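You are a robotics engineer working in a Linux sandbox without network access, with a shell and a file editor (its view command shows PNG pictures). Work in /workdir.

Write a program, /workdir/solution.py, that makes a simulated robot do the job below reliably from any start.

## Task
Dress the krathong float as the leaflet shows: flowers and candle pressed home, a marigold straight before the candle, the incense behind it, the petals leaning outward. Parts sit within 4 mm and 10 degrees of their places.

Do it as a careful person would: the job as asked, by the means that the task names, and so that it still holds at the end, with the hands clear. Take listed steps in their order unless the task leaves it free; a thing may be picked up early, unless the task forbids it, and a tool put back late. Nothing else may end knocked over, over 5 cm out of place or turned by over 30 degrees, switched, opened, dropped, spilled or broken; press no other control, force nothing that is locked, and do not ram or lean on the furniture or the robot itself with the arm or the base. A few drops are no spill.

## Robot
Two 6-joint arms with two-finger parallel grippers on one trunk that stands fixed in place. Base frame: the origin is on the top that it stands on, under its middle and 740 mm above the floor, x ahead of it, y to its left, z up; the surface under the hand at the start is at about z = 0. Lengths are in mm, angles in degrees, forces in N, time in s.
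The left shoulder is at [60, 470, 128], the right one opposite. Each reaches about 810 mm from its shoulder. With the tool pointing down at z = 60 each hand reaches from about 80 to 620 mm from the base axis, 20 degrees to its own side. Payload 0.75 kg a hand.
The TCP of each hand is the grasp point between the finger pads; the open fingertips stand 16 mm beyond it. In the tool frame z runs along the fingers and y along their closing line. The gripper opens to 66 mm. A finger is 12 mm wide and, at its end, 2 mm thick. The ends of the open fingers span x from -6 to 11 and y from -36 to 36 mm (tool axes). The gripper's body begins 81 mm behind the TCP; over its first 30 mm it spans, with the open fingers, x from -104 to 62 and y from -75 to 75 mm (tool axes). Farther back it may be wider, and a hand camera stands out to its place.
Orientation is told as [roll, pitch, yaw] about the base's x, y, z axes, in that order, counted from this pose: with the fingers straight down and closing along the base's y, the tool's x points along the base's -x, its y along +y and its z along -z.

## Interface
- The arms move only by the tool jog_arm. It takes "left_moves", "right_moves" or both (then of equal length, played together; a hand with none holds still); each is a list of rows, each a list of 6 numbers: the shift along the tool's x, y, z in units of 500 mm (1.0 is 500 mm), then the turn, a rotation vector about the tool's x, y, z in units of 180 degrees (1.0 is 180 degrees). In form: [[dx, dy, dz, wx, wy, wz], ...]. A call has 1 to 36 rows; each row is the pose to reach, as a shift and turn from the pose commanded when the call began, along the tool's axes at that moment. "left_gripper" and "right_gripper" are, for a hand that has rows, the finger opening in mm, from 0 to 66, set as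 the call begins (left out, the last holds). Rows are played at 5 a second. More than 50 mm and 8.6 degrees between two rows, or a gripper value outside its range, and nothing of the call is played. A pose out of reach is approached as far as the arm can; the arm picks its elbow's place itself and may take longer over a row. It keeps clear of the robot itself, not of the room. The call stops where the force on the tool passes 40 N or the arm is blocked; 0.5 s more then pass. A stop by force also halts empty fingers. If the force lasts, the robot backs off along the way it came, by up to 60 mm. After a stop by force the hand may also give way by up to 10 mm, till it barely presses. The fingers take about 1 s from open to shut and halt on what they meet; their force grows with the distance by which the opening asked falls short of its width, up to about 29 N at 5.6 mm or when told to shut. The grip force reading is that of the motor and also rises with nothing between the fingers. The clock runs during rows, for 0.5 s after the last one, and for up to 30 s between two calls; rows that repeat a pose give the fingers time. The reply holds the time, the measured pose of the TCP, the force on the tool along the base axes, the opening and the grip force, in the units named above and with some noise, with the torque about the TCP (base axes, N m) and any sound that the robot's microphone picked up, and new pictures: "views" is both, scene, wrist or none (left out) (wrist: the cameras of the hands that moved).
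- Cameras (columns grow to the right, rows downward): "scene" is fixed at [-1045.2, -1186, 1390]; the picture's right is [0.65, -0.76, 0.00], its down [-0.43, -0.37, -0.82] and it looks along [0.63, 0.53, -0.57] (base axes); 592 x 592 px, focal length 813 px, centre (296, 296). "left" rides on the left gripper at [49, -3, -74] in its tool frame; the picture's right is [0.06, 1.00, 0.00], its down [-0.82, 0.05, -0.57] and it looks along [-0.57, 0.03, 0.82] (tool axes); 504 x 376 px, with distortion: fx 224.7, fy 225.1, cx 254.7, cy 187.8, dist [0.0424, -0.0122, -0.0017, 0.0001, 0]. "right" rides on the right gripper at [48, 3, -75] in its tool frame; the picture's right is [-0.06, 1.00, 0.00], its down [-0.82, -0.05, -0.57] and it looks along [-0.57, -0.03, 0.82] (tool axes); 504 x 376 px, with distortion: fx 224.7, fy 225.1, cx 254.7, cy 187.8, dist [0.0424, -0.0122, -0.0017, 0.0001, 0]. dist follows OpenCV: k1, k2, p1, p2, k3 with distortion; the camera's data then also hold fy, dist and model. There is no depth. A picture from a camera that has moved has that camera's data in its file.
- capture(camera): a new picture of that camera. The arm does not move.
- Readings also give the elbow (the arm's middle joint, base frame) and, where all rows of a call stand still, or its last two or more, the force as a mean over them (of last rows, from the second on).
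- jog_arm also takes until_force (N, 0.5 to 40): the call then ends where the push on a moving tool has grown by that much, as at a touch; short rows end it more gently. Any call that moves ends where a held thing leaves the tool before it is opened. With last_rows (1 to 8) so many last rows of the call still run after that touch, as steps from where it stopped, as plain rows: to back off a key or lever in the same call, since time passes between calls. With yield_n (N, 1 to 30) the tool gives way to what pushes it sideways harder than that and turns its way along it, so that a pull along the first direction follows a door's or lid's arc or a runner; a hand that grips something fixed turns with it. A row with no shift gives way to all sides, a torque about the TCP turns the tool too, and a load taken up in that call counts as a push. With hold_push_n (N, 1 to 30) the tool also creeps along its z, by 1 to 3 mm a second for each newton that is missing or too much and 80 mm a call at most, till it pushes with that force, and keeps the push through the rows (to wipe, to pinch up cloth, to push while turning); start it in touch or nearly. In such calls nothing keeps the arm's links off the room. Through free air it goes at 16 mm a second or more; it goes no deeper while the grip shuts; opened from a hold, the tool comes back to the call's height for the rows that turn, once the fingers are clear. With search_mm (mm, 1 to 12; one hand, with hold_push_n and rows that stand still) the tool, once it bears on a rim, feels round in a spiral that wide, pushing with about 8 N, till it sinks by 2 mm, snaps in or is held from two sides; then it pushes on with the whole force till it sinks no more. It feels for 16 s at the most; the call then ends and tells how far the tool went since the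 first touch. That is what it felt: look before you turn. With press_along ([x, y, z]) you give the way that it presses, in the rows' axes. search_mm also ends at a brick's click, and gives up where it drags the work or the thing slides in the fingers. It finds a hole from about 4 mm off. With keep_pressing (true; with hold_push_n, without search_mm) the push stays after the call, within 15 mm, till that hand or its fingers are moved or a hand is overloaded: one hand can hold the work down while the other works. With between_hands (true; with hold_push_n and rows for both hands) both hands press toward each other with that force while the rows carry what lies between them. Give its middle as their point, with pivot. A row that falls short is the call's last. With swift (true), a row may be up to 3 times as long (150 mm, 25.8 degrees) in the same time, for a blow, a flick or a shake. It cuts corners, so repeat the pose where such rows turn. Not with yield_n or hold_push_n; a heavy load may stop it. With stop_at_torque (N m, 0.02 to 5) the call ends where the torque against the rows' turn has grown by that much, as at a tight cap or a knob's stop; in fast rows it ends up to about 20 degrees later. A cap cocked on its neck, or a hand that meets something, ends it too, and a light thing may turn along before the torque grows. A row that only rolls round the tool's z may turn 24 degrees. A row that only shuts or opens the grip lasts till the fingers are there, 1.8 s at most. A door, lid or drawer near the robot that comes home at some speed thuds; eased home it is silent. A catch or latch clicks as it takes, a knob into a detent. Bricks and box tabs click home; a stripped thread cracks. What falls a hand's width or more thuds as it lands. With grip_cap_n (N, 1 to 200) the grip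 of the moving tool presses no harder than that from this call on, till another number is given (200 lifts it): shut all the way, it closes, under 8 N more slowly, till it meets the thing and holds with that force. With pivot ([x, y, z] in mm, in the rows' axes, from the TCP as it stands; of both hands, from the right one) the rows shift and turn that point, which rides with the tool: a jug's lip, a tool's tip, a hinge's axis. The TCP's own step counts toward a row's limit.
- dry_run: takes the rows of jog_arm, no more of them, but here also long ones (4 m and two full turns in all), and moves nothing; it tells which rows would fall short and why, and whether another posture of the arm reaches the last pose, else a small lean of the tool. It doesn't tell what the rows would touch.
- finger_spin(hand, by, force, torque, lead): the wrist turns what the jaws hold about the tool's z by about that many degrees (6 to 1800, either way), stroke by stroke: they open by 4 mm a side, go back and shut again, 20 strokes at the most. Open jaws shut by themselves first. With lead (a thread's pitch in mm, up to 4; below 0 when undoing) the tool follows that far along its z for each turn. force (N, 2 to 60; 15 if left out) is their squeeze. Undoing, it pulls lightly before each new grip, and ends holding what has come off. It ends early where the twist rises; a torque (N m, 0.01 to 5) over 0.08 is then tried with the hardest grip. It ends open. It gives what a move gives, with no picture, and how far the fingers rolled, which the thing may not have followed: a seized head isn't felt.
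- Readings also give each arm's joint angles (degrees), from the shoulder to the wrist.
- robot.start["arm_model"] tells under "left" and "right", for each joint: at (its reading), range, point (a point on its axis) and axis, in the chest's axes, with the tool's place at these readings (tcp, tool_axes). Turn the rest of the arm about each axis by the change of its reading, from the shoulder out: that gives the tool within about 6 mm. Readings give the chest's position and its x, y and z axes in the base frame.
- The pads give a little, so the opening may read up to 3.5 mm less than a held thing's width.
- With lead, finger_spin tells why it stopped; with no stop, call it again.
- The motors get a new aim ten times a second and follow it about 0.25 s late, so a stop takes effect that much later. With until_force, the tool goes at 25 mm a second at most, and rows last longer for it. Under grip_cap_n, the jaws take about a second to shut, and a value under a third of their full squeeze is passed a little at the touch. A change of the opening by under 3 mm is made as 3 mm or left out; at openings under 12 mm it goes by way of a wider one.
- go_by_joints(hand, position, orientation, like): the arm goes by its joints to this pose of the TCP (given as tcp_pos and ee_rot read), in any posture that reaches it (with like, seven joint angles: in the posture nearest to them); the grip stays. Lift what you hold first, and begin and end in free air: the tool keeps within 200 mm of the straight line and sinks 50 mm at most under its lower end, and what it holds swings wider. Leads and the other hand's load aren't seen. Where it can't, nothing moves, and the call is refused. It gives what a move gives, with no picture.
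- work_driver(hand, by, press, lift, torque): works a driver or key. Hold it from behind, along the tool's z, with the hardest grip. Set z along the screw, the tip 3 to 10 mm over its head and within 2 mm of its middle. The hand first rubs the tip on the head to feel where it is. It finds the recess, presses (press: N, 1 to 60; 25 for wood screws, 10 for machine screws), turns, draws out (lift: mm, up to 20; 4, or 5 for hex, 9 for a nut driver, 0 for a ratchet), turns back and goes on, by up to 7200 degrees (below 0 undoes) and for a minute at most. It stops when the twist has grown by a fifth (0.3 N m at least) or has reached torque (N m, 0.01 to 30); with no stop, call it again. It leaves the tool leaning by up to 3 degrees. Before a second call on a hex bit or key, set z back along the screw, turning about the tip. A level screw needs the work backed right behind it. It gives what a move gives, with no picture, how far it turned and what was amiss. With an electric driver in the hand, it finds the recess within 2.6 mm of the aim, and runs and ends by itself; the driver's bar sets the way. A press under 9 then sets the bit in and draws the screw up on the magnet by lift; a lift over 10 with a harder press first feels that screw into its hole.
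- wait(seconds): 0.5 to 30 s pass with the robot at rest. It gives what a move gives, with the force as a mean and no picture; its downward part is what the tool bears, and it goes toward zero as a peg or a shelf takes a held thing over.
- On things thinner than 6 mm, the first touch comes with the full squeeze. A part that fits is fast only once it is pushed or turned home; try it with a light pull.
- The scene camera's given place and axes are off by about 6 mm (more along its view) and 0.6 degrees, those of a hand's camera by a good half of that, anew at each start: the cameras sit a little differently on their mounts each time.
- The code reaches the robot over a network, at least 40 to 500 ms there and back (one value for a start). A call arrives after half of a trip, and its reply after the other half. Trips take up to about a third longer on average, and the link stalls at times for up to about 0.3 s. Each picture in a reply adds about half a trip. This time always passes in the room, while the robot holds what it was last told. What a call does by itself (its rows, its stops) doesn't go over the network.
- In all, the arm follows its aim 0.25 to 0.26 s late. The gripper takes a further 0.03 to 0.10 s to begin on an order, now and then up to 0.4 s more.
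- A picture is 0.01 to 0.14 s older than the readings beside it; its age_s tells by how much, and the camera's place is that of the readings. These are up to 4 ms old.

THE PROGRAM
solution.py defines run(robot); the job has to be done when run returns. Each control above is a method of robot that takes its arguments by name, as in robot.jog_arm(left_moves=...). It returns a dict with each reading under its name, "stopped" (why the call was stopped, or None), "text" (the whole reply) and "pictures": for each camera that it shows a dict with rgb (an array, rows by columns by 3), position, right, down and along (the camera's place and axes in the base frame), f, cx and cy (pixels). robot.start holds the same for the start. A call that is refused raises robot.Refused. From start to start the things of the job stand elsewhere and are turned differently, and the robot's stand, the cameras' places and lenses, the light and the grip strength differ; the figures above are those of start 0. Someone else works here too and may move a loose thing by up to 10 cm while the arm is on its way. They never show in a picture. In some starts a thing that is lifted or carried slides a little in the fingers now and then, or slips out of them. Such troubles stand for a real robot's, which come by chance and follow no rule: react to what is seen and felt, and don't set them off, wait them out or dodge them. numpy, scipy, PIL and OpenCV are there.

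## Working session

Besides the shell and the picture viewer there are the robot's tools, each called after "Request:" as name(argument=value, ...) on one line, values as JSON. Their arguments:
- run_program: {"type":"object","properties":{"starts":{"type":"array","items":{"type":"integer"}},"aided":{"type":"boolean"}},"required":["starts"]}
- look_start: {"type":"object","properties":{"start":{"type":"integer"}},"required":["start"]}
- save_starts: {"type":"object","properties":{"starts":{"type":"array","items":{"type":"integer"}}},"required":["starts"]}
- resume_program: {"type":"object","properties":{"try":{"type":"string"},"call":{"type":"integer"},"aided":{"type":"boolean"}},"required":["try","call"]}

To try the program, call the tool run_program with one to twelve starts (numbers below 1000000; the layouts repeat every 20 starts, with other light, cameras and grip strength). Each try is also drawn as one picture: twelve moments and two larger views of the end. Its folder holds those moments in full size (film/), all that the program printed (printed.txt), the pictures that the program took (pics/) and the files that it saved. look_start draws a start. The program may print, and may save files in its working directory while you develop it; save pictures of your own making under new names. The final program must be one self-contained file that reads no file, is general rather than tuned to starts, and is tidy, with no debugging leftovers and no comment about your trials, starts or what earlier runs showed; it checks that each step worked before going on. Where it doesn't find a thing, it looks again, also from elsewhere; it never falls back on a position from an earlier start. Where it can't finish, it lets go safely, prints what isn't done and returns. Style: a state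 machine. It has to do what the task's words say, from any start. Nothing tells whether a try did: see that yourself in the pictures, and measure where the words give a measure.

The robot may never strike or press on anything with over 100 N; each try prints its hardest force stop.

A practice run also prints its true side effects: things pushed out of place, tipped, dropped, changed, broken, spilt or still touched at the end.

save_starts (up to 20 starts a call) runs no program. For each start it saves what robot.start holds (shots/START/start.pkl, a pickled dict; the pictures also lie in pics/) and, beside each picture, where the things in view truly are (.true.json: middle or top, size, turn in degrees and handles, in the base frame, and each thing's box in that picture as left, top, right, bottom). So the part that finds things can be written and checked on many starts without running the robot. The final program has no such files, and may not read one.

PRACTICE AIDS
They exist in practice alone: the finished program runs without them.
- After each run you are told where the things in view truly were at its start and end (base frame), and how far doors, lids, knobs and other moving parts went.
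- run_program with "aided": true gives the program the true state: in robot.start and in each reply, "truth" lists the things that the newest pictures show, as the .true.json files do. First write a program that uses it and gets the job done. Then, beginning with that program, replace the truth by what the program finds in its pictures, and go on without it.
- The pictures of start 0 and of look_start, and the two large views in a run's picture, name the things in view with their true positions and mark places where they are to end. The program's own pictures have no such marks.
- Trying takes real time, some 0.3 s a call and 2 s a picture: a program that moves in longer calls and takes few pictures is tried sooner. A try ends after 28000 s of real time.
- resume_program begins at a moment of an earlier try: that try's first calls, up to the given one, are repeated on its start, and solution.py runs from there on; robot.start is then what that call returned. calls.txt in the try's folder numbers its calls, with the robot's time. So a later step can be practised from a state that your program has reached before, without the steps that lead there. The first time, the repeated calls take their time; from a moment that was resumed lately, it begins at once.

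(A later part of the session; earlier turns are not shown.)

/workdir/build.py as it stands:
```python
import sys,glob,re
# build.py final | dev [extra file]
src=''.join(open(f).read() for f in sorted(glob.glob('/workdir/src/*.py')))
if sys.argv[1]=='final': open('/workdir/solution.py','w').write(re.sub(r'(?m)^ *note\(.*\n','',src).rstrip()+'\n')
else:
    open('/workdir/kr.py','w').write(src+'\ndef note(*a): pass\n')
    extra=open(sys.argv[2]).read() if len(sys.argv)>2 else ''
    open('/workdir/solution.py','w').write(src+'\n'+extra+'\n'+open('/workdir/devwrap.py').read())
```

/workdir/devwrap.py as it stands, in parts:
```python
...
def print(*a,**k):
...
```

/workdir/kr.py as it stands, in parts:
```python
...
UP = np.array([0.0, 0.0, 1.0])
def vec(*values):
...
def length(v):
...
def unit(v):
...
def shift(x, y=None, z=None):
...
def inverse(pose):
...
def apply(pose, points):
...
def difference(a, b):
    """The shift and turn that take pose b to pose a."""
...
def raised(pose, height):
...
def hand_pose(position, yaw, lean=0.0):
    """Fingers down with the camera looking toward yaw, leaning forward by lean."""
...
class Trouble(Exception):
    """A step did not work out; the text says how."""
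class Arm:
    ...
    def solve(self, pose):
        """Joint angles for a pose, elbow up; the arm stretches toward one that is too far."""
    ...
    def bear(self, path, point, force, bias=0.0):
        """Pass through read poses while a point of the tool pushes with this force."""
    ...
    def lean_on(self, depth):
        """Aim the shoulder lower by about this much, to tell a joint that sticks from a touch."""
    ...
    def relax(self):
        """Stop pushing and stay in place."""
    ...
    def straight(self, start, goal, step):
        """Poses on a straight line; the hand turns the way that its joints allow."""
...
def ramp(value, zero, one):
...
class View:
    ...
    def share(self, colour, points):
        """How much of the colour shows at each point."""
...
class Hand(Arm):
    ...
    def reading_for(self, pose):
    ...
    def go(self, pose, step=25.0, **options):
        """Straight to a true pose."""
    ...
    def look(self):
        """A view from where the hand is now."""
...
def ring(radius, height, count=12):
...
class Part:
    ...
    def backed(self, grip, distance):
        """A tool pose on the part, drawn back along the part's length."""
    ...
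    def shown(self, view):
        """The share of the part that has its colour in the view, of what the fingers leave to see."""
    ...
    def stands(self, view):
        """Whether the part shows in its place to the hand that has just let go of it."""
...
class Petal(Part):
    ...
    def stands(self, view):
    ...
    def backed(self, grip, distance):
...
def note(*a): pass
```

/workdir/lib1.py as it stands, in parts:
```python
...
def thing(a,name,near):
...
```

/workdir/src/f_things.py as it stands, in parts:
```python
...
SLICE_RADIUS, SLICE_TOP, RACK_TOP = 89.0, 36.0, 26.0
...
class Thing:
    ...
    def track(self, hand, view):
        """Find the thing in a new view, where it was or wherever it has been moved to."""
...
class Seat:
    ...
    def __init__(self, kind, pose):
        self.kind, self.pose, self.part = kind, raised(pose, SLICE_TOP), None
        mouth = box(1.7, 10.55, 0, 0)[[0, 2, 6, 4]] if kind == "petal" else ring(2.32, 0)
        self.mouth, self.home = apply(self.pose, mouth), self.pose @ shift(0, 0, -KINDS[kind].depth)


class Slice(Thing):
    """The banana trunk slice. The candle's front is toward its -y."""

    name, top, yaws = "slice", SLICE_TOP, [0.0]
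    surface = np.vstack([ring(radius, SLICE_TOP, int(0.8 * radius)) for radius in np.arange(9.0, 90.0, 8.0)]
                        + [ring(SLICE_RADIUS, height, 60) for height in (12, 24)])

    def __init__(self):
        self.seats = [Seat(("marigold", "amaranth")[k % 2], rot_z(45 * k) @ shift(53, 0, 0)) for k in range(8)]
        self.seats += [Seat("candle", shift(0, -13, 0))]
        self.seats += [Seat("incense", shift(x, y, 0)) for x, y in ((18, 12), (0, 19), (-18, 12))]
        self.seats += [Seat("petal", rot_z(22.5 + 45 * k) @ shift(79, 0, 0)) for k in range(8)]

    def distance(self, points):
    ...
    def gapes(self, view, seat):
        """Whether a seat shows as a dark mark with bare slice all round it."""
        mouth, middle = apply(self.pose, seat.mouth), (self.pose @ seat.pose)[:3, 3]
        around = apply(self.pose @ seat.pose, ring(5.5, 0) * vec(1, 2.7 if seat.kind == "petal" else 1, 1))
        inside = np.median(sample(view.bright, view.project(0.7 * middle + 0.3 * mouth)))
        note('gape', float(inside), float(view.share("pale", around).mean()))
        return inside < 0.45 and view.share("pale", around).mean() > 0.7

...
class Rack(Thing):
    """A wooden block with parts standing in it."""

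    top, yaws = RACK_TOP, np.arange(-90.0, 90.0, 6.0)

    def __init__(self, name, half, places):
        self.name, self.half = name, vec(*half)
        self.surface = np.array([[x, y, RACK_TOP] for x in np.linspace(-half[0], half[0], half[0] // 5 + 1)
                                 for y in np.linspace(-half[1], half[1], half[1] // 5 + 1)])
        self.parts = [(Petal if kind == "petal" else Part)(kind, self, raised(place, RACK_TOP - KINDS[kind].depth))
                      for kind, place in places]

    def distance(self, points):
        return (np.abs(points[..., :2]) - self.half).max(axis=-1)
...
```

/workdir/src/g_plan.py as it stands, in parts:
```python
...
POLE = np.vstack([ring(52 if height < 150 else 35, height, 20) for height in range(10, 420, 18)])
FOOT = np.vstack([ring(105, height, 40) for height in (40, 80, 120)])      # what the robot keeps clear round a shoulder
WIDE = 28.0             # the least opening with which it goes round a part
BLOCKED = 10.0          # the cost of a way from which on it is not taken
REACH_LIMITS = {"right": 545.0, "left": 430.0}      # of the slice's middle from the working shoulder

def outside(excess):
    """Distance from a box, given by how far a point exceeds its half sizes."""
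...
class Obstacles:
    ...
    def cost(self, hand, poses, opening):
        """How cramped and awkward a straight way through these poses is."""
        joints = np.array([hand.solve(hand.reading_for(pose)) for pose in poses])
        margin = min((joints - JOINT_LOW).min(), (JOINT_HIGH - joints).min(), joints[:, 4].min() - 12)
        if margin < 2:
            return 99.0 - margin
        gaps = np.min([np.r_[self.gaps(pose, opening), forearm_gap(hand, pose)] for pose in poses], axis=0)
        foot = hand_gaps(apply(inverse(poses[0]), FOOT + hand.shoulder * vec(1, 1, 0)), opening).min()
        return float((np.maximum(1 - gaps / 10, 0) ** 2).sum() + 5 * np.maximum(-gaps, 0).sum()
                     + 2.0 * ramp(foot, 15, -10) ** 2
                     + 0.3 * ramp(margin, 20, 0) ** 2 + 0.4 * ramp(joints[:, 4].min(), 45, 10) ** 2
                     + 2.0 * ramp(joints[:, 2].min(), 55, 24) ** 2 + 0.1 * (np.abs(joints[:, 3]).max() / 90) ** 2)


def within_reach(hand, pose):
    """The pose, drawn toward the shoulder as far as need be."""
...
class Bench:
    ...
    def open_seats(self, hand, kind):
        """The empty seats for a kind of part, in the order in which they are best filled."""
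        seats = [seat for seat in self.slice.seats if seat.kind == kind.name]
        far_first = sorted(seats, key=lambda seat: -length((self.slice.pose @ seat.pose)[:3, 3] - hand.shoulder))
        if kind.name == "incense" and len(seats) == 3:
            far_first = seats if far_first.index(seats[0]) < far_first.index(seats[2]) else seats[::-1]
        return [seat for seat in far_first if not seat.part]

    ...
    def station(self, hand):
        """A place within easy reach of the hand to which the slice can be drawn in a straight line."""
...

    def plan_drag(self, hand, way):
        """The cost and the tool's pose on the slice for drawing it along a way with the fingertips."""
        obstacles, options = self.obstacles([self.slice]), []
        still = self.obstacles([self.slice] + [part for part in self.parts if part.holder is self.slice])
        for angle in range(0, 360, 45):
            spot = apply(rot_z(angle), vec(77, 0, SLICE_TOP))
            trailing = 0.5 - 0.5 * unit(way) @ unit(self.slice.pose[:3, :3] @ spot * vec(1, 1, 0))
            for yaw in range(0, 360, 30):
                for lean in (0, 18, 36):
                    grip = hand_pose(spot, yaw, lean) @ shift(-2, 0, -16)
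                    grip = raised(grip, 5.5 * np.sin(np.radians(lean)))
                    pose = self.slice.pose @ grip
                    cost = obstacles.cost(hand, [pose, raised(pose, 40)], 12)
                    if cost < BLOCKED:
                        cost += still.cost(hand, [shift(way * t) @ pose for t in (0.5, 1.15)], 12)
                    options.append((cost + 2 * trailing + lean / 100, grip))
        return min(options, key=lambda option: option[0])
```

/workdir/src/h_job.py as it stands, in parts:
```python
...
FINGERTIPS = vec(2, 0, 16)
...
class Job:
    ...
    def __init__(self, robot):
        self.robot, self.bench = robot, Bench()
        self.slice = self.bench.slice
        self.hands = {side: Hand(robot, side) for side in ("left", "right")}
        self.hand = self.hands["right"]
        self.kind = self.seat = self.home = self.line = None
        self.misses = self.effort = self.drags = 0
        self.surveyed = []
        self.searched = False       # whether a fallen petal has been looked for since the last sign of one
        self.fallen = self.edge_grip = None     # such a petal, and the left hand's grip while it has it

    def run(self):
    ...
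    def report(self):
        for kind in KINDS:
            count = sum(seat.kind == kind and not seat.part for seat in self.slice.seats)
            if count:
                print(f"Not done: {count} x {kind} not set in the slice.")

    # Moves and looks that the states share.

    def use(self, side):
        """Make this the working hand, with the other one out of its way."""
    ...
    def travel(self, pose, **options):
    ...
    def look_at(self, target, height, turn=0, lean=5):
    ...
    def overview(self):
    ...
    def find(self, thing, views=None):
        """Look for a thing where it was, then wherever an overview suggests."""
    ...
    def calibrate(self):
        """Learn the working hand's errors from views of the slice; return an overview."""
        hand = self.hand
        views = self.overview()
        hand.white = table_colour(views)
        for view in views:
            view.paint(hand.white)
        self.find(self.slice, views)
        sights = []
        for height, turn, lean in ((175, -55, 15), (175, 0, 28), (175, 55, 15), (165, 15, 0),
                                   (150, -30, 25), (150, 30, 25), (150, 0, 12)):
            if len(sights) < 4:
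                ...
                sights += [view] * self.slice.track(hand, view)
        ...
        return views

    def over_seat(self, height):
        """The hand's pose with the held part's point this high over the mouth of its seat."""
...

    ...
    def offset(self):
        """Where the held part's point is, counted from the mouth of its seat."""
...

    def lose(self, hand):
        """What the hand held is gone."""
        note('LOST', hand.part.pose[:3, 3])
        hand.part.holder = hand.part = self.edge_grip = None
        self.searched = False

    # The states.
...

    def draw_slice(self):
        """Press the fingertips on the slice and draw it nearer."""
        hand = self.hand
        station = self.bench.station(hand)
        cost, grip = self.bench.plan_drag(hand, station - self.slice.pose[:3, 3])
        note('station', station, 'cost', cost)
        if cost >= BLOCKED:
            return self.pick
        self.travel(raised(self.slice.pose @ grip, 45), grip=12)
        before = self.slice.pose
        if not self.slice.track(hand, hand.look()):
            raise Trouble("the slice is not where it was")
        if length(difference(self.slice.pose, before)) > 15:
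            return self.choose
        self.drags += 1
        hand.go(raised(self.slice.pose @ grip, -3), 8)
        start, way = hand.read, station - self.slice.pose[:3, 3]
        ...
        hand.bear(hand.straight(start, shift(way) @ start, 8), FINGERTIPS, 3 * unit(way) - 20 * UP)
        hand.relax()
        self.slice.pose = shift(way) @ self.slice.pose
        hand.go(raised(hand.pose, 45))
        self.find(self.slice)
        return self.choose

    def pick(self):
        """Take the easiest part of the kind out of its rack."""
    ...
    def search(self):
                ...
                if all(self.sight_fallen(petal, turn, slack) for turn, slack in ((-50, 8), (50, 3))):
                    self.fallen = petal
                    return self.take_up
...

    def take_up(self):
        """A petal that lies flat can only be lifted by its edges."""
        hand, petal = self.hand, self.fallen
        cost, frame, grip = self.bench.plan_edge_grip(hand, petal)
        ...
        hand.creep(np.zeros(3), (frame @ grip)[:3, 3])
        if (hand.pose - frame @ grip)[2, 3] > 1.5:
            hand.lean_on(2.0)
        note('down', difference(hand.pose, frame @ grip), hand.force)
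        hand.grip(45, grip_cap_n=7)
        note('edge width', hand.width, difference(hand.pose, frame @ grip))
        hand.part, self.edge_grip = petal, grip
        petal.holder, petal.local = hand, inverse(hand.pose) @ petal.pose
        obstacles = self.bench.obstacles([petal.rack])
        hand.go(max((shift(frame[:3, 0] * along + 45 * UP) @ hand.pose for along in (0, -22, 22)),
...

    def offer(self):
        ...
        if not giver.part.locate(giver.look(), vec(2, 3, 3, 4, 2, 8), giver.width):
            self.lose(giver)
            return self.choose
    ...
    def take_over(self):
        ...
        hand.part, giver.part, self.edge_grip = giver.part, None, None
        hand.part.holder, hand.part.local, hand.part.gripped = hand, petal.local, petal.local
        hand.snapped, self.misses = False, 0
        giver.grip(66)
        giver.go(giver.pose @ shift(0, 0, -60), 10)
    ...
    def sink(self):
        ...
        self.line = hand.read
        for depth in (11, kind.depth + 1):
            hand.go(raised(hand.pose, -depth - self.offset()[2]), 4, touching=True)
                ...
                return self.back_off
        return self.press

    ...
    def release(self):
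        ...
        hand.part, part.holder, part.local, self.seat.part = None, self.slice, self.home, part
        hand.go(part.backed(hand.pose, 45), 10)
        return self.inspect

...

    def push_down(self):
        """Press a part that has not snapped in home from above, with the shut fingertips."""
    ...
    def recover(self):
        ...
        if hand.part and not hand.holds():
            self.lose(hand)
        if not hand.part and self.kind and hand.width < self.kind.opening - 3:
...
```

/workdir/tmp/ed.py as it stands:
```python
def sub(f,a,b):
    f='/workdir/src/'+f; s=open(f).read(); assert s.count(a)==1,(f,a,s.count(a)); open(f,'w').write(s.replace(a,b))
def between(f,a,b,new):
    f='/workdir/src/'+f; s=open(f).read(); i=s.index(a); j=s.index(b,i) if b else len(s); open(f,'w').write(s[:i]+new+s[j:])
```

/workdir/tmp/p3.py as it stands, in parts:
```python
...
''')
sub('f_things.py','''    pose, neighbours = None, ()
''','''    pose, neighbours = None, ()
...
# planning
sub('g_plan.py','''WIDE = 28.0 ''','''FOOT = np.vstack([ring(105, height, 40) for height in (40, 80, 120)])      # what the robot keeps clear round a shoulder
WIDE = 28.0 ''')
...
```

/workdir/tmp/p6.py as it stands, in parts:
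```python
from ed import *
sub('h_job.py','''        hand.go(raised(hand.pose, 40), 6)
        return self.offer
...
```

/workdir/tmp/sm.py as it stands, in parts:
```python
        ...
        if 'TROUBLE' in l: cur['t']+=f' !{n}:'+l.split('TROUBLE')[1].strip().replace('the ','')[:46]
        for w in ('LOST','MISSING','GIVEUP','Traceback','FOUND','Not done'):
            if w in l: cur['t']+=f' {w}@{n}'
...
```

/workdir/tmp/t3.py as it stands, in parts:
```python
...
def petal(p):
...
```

```bash
cd /workdir/tmp && python - <<'E'
from ed import *
sub('f_things.py','return inside < 0.45 and view.share("pale", around).mean() > 0.7','return inside < 0.3 and view.share("pale", around).mean() > 0.55')
sub('f_things.py','''        self.kind, self.pose, self.part = kind, raised(pose, SLICE_TOP), None
''','''        self.kind, self.pose, self.part = kind, raised(pose, SLICE_TOP), None
        self.doubtful = False       # whether its part was left without proof that it is home
''')
sub('f_things.py','''    name, top, yaws = "slice", SLICE_TOP, [0.0]
''','''    name, top, yaws = "slice", SLICE_TOP, [0.0]
    handles = ring(77, SLICE_TOP, 8)        # where fingertips may press on it to draw it
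''')
sub('f_things.py','''    top, yaws = RACK_TOP, np.arange(-90.0, 90.0, 6.0)
''','''    top, yaws = RACK_TOP, np.arange(-90.0, 90.0, 6.0)
    handles, shifted = np.array([[x, 0, RACK_TOP] for x in (-50, 0, 50)]), False
''')
# keep-out
sub('g_plan.py','''FOOT = np.vstack([ring(105, height, 40) for height in (40, 80, 120)])      # what the robot keeps clear round a shoulder
''','''FOOT = np.vstack([ring(100 if height < 90 else 60, height, 60) for height in (40, 60, 80, 105, 130)])   # of an arm
''')
sub('g_plan.py','''        joints = np.array([hand.solve(hand.reading_for(pose)) for pose in poses])
''','''        reads = [hand.reading_for(pose) for pose in poses]
        joints = np.array([hand.solve(read) for read in reads])
''')
sub('g_plan.py','apply(inverse(poses[0]), FOOT','apply(inverse(reads[0]), FOOT')
sub('g_plan.py','+ 2.0 * ramp(foot, 15, -10) ** 2','+ 2.0 * ramp(foot, 35, 17) ** 2 + BLOCKED * (foot < 17)')
sub('g_plan.py','''        far_first = sorted(seats, key=lambda seat: -length((self.slice.pose @ seat.pose)[:3, 3] - hand.shoulder))
''','''        shoulder = hand.shoulder * vec(1, -1 if kind.name == "petal" else 1, 1)
        far_first = sorted(seats, key=lambda seat: -length((self.slice.pose @ seat.pose)[:3, 3] - shoulder))
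''')
sub('g_plan.py','''        """The empty seats for a kind of part, in the order in which they are best filled."""
''','''        """The empty seats for a kind of part, in the order in which they are best filled.

        Petal slots that the other hand can reach are left to the last, since it sets the petals that have fallen.
        """
''')
between('g_plan.py','    def plan_drag',None,'''    def clear_of_shoulder(self, hand, part):
        """A short way for a rack that takes this part of it away from the hand's shoulder."""
        def merit(way):
            gap = outside(np.abs(apply(inverse(part.rack.pose), self.slice.pose[:3, 3] - way)[:2]) - part.rack.half)
            return length((part.pose[:3, 3] + way - hand.shoulder)[:2]) + 2 * min(gap - SLICE_RADIUS - 20, 0)
        return max(ring(RACK_SHIFT, 0, 24), key=merit)

    def plan_drag(self, hand, thing, way):
        """The cost and the tool's pose on a thing for drawing it along a way with the fingertips."""
        obstacles, options = self.obstacles([thing]), []
        still = self.obstacles([thing] + [part for part in self.parts if part.holder is thing])
        for spot in thing.handles:
            trailing = 0.5 - 0.5 * unit(way) @ unit(thing.pose[:3, :3] @ spot * vec(1, 1, 0))
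            for yaw in range(0, 360, 30):
                for lean in (0, 18, 36):
                    grip = hand_pose(spot, yaw, lean) @ shift(-2, 0, -16)
                    grip = raised(grip, 5.5 * np.sin(np.radians(lean)))
                    pose = thing.pose @ grip
                    cost = obstacles.cost(hand, [pose, raised(pose, 40)], 12)
                    if cost < BLOCKED:
                        cost += still.cost(hand, [shift(way * t) @ pose for t in (0.5, 1.15)], 12)
                    options.append((cost + 2 * trailing + lean / 100, grip))
        return min(options, key=lambda option: option[0])

''')
sub('g_plan.py','''REACH_LIMITS =''','''RACK_SHIFT = 30.0       # by how much a rack may be drawn out of its place
REACH_LIMITS =''')
between('h_job.py','    def draw_slice','    def pick','''    def draw_slice(self):
        """Bring the slice within easy reach of the working hand."""
        before = self.slice.pose
        if not self.drag(self.slice, self.bench.station(self.hand) - before[:3, 3]):
            return self.pick
        self.drags += 1
        return self.choose

    def draw_rack(self):
        """Draw a rack a little away from the shoulder, next to which the hand cannot work."""
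        rack = self.wanted.rack
        rack.shifted = True
        self.drag(rack, self.bench.clear_of_shoulder(self.hand, self.wanted))
        return self.pick

''')
sub('h_job.py','''    def over_seat(self, height):''','''    def drag(self, thing, way):
        """Press the fingertips on a thing and draw it along; tell whether there was room to do that."""
        hand = self.hand
        cost, grip = self.bench.plan_drag(hand, thing, way)
        note('drag', thing.name, way, 'cost', cost)
        if cost >= BLOCKED:
            return False
        self.travel(raised(thing.pose @ grip, 45), grip=12)
        before = thing.pose
        if not thing.track(hand, hand.look()) or length(difference(thing.pose, before)) > 15:
            raise Trouble(f"the {thing.name} is not where it was")
        hand.go(raised(thing.pose @ grip, -3), 8)
        start = hand.read
        hand.bear([start] * 2, FINGERTIPS, -20 * UP)
        hand.bear(hand.straight(start, shift(way) @ start, 8), FINGERTIPS, 3 * unit(way) - 20 * UP)
        hand.relax()
        thing.pose = shift(way) @ thing.pose
        hand.go(raised(hand.pose, 45))
        self.find(thing)
        return True

    def over_seat(self, height):''')
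sub('h_job.py','''        before = self.slice.pose
        if not self.drag(self.slice, self.bench.station(self.hand) - before[:3, 3]):''','''        if not self.drag(self.slice, self.bench.station(self.hand) - self.slice.pose[:3, 3]):''')
sub('h_job.py','''        if cost >= BLOCKED:
            raise Trouble(f"no {kind.name} can be reached")
''','''        cramped = length((part.pose[:3, 3] - hand.shoulder)[:2]) < 200 and not part.rack.shifted
        if cramped and (cost >= BLOCKED or len(part.tried) > 1):
            self.wanted = part
            return self.draw_rack
        if cost >= BLOCKED:
            raise Trouble(f"no {kind.name} can be reached")
''')
sub('h_job.py','''        rack = self.wanted.rack
        rack.shifted = True
        self.drag(rack, self.bench.clear_of_shoulder(self.hand, self.wanted))
''','''        rack = self.wanted.rack
        self.find(rack)
        rack.shifted = self.drag(rack, self.bench.clear_of_shoulder(self.hand, self.wanted)) or True
''')
sub('h_job.py','''        rack.shifted = self.drag(rack, self.bench.clear_of_shoulder(self.hand, self.wanted)) or True
''','''        rack.shifted = True
        self.drag(rack, self.bench.clear_of_shoulder(self.hand, self.wanted))
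''')
# lose
sub('h_job.py','''    def lose(self, hand):
        """What the hand held is gone."""
        note('LOST', hand.part.pose[:3, 3])
        hand.part.holder = hand.part = self.edge_grip = None
        self.searched = False
''','''    def lose(self, part):
        """The part that the working hand had is gone."""
        note('LOST', part.pose[:3, 3])
        self.lost_at, self.searched = part.pose[:3, 3] * vec(1, 1, 0), False
        part.holder = self.hand.part = self.edge_grip = None
''')
sub('h_job.py','self.lose(giver)','self.lose(giver.part)')
sub('h_job.py','self.lose(hand)','self.lose(hand.part)')
sub('h_job.py','''        self.fallen = self.edge_grip = None     # such a petal, and the left hand's grip while it has it
''','''        self.lost_at = None         # where that sign was
        self.wanted = None          # a part that takes extra steps to get at
        self.edge_grip = None       # the left hand's grip while it holds a petal by the edges
''')
sub('h_job.py','self.fallen = petal','self.wanted = petal')
sub('h_job.py','self.hand, self.fallen','self.hand, self.wanted')
sub('h_job.py','''        views = self.overview()
        for turn, lean in ((-60, 5)''','''        views = self.overview()
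        if self.lost_at is not None:
            views += [self.look_at(self.lost_at, 250, turn, 0) for turn in (-70, 70)]
        for turn, lean in ((-60, 5)''')
sub('h_job.py','''        if (hand.pose - frame @ grip)[2, 3] > 1.5:
            hand.lean_on(2.0)
        note('down', difference(hand.pose, frame @ grip), hand.force)
        hand.grip(45, grip_cap_n=7)
        note('edge width', hand.width, difference(hand.pose, frame @ grip))
        hand.part, self.edge_grip = petal, grip
        petal.holder, petal.local = hand, inverse(hand.pose) @ petal.pose
''','''        hand.lean_on(np.clip((hand.pose - frame @ grip)[2, 3], 0, 3) + 1.5)
        note('down', difference(hand.pose, frame @ grip), hand.force)
        hand.part, self.edge_grip = petal, grip
        petal.holder, petal.local = hand, inverse(hand.pose) @ petal.pose
        hand.grip(42.5, grip_cap_n=8)
        note('edge width', hand.width, difference(hand.pose, frame @ grip))
''')
sub('h_job.py','''hand, petal.local, petal.local
''','''hand, petal.local, petal.local
        hand.part.spread = hand.part.spread + vec(0.2, 2.5, 2.5, 0, 0.2, 0.4)
''')
between('h_job.py','        for depth in (11, kind.depth + 1):','        return self.press','''        for depth in (11, kind.depth + 1) if kind.snaps else (8, 12, kind.depth + 1):
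            hand.go(raised(hand.pose, -max(depth + self.offset()[2], 1)), 4, touching=True)
            note('sunk', self.offset()[2], hand.force, hand.width)
            pushed_back = depth < kind.depth and hand.force[2] > 7
            if (pushed_back or self.offset()[2] > -depth / 2) and not hand.snapped:
                return self.back_off
''')
between('h_job.py','''        hand.go(part.backed(hand.pose, 45), 10)
        return self.inspect''','    def push_down','''        self.misses = 0
        return self.inspect

    def inspect(self):
        """Back away and see that the part stands in its seat, if need be from higher up as well."""
        hand, seat, part = self.hand, self.seat, self.seat.part
        for _ in range(2):
            hand.go(within_reach(hand, part.backed(hand.pose, 45)), 10)
            view = hand.look()
            tracked = self.slice.track(hand, view)
            if tracked and part.shown(view) < 0.2 and self.slice.gapes(view, seat):
                seat.part = None
                self.lose(part)
                return self.choose
            seat.doubtful = not (tracked and part.stands(view))
            note('after', not seat.doubtful, part.shown(view))
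            if not seat.doubtful:
                break
        if self.kind.snaps and not hand.snapped:
            if self.misses < 3:
                return self.push_down
            seat.doubtful = True
        self.effort = 0
        return self.choose

''')
sub('h_job.py','''        hand.relax()
        hand.go(raised(hand.pose, 45), 10, grip=12)
        return self.inspect''','''        hand.relax()
        hand.go(raised(hand.pose, 10), 10)
        hand.grip(WIDE)
        self.misses += 1
        return self.inspect''')
sub('h_job.py','''                print(f"Not done: {count} x {kind} not set in the slice.")
''','''                print(f"Not done: {count} x {kind} not set in the slice.")
            count = sum(seat.kind == kind and seat.doubtful for seat in self.slice.seats if seat.part)
            if count:
                print(f"Not sure: {count} x {kind} set, but not found to be home.")
''')
E
sed -i "s/'Not done'):/'Not done','Not sure','drag petal','drag flower','drag stick'):/" sm.py
cd .. && python build.py dev && python -c "import kr" && sed -n '/def sink/,/def press/p' src/h_job.py
```

```text
    def sink(self):
        """Lower the part to the bottom of its seat; the hand has to follow its aim."""
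        hand, kind = self.hand, self.kind
        self.line = hand.read
        for depth in (11, kind.depth + 1) if kind.snaps else (8, 12, kind.depth + 1):
            hand.go(raised(hand.pose, -max(depth + self.offset()[2], 1)), 4, touching=True)
            note('sunk', self.offset()[2], hand.force, hand.width)
            pushed_back = depth < kind.depth and hand.force[2] > 7
            if (pushed_back or self.offset()[2] > -depth / 2) and not hand.snapped:
                return self.back_off
        return self.press

    def press(self):
```

```bash
cd /workdir; wc -l src/*.py; cat build.py; cat devwrap.py
```

```text
   105 src/a_geom.py
   145 src/b_arm.py
   267 src/c_vision.py
   139 src/d_hand.py
   245 src/e_parts.py
   272 src/f_things.py
   270 src/g_plan.py
   545 src/h_job.py
  1988 total
import sys,glob,re
# build.py final | dev [extra file]
src=''.join(open(f).read() for f in sorted(glob.glob('/workdir/src/*.py')))
if sys.argv[1]=='final': open('/workdir/solution.py','w').write(re.sub(r'(?m)^ *note\(.*\n','',src).rstrip()+'\n')
else:
    open('/workdir/kr.py','w').write(src+'\ndef note(*a): pass\n')
    extra=open(sys.argv[2]).read() if len(sys.argv)>2 else ''
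    open('/workdir/solution.py','w').write(src+'\n'+extra+'\n'+open('/workdir/devwrap.py').read())
# ---- development recorder
import pickle as _pk, traceback as _tb, sys as _sys, builtins as _bi, time as _time
_OUT=open('notes.txt','w'); _LOG=[]
def print(*a,**k):
    with np.printoptions(precision=1,suppress=True,linewidth=220): _bi.print(f'[{len(_LOG)}]',*a,file=_OUT,flush=True)
def note(*a):
    if globals().get("QUIET"): return
    if len(a)==1 and isinstance(a[0],View):
        h=_sys._getframe(1).f_locals['self']; e=_LOG[-1]; e['view']=a[0].pose.copy(); e['white']=h.white; e['mount']=h.mount.copy(); e['doubt']=a[0].doubt; e['width']=h.width
        if h.part: e['part']=(h.part.kind.name,h.part.local.copy()); e['gripped']=copy.copy(h.part.gripped)
        j=_JOB[0]
        e['things']=[None if t.pose is None else t.pose.copy() for t in (j.slice,*j.bench.racks)]; e['filled']=[x.part is not None for x in j.slice.seats]
        e['racked']=[isinstance(p.holder,Rack) for p in j.bench.parts[:20]]; e['seat']=j.seat and j.slice.seats.index(j.seat)
        return
    print(*[round(x,2) if isinstance(x,float) else '' if isinstance(x,View) else x for x in a])
_JOB=[None]; _init=Job.__init__
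def _keep(self,robot): _JOB[0]=self; _init(self,robot)
Job.__init__=_keep
class _Rec:
    def __init__(s,r):
        s.r=r; s.Refused=r.Refused; s.start=dict(r.start)
        if 'arm_model' not in s.start: s.start['arm_model']=_pk.load(open('/workdir/shots/10/start.pkl','rb'))['arm_model']
    def __getattr__(s,n):
        def f(**kw):
            r=getattr(s.r,n)(**kw); fr=_sys._getframe(1); names=[]
            while fr and len(names)<12: names.append(fr.f_code.co_name); fr=fr.f_back
            names=[x for x in names if x not in('send','follow','play','look','run','<module>','_run_code','_run_module_code','run_path','_run_module_as_main')]
            d=dict(r); d.update(call=n,kw=kw,tag='<'.join(names[:3]),cpu=_time.process_time()); _LOG.append(d); return r
        return f
_run=run
def run(robot):
    rec=_Rec(robot)
    try: _run(rec)
    except Exception: print(_tb.format_exc())
    finally:
        _pk.dump(_LOG,open('log.pkl','wb')); _pk.dump(rec.start,open('start.pkl','wb'))
        _OUT.flush(); _bi.print(''.join(open('notes.txt').readlines()[-2:])[-160:])
_give=Job.give_up
def give_up(self):
    note('GIVEUP',self.kind and self.kind.name)
    if self.hand.part or len(self.surveyed)<2 or globals().get('STRICT'): return _give(self)
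    self.slice.seats.remove(self.bench.open_seats(self.hand,self.kind)[0]); self.effort=0; self.seat=None
    return self.choose
Job.give_up=give_up
```

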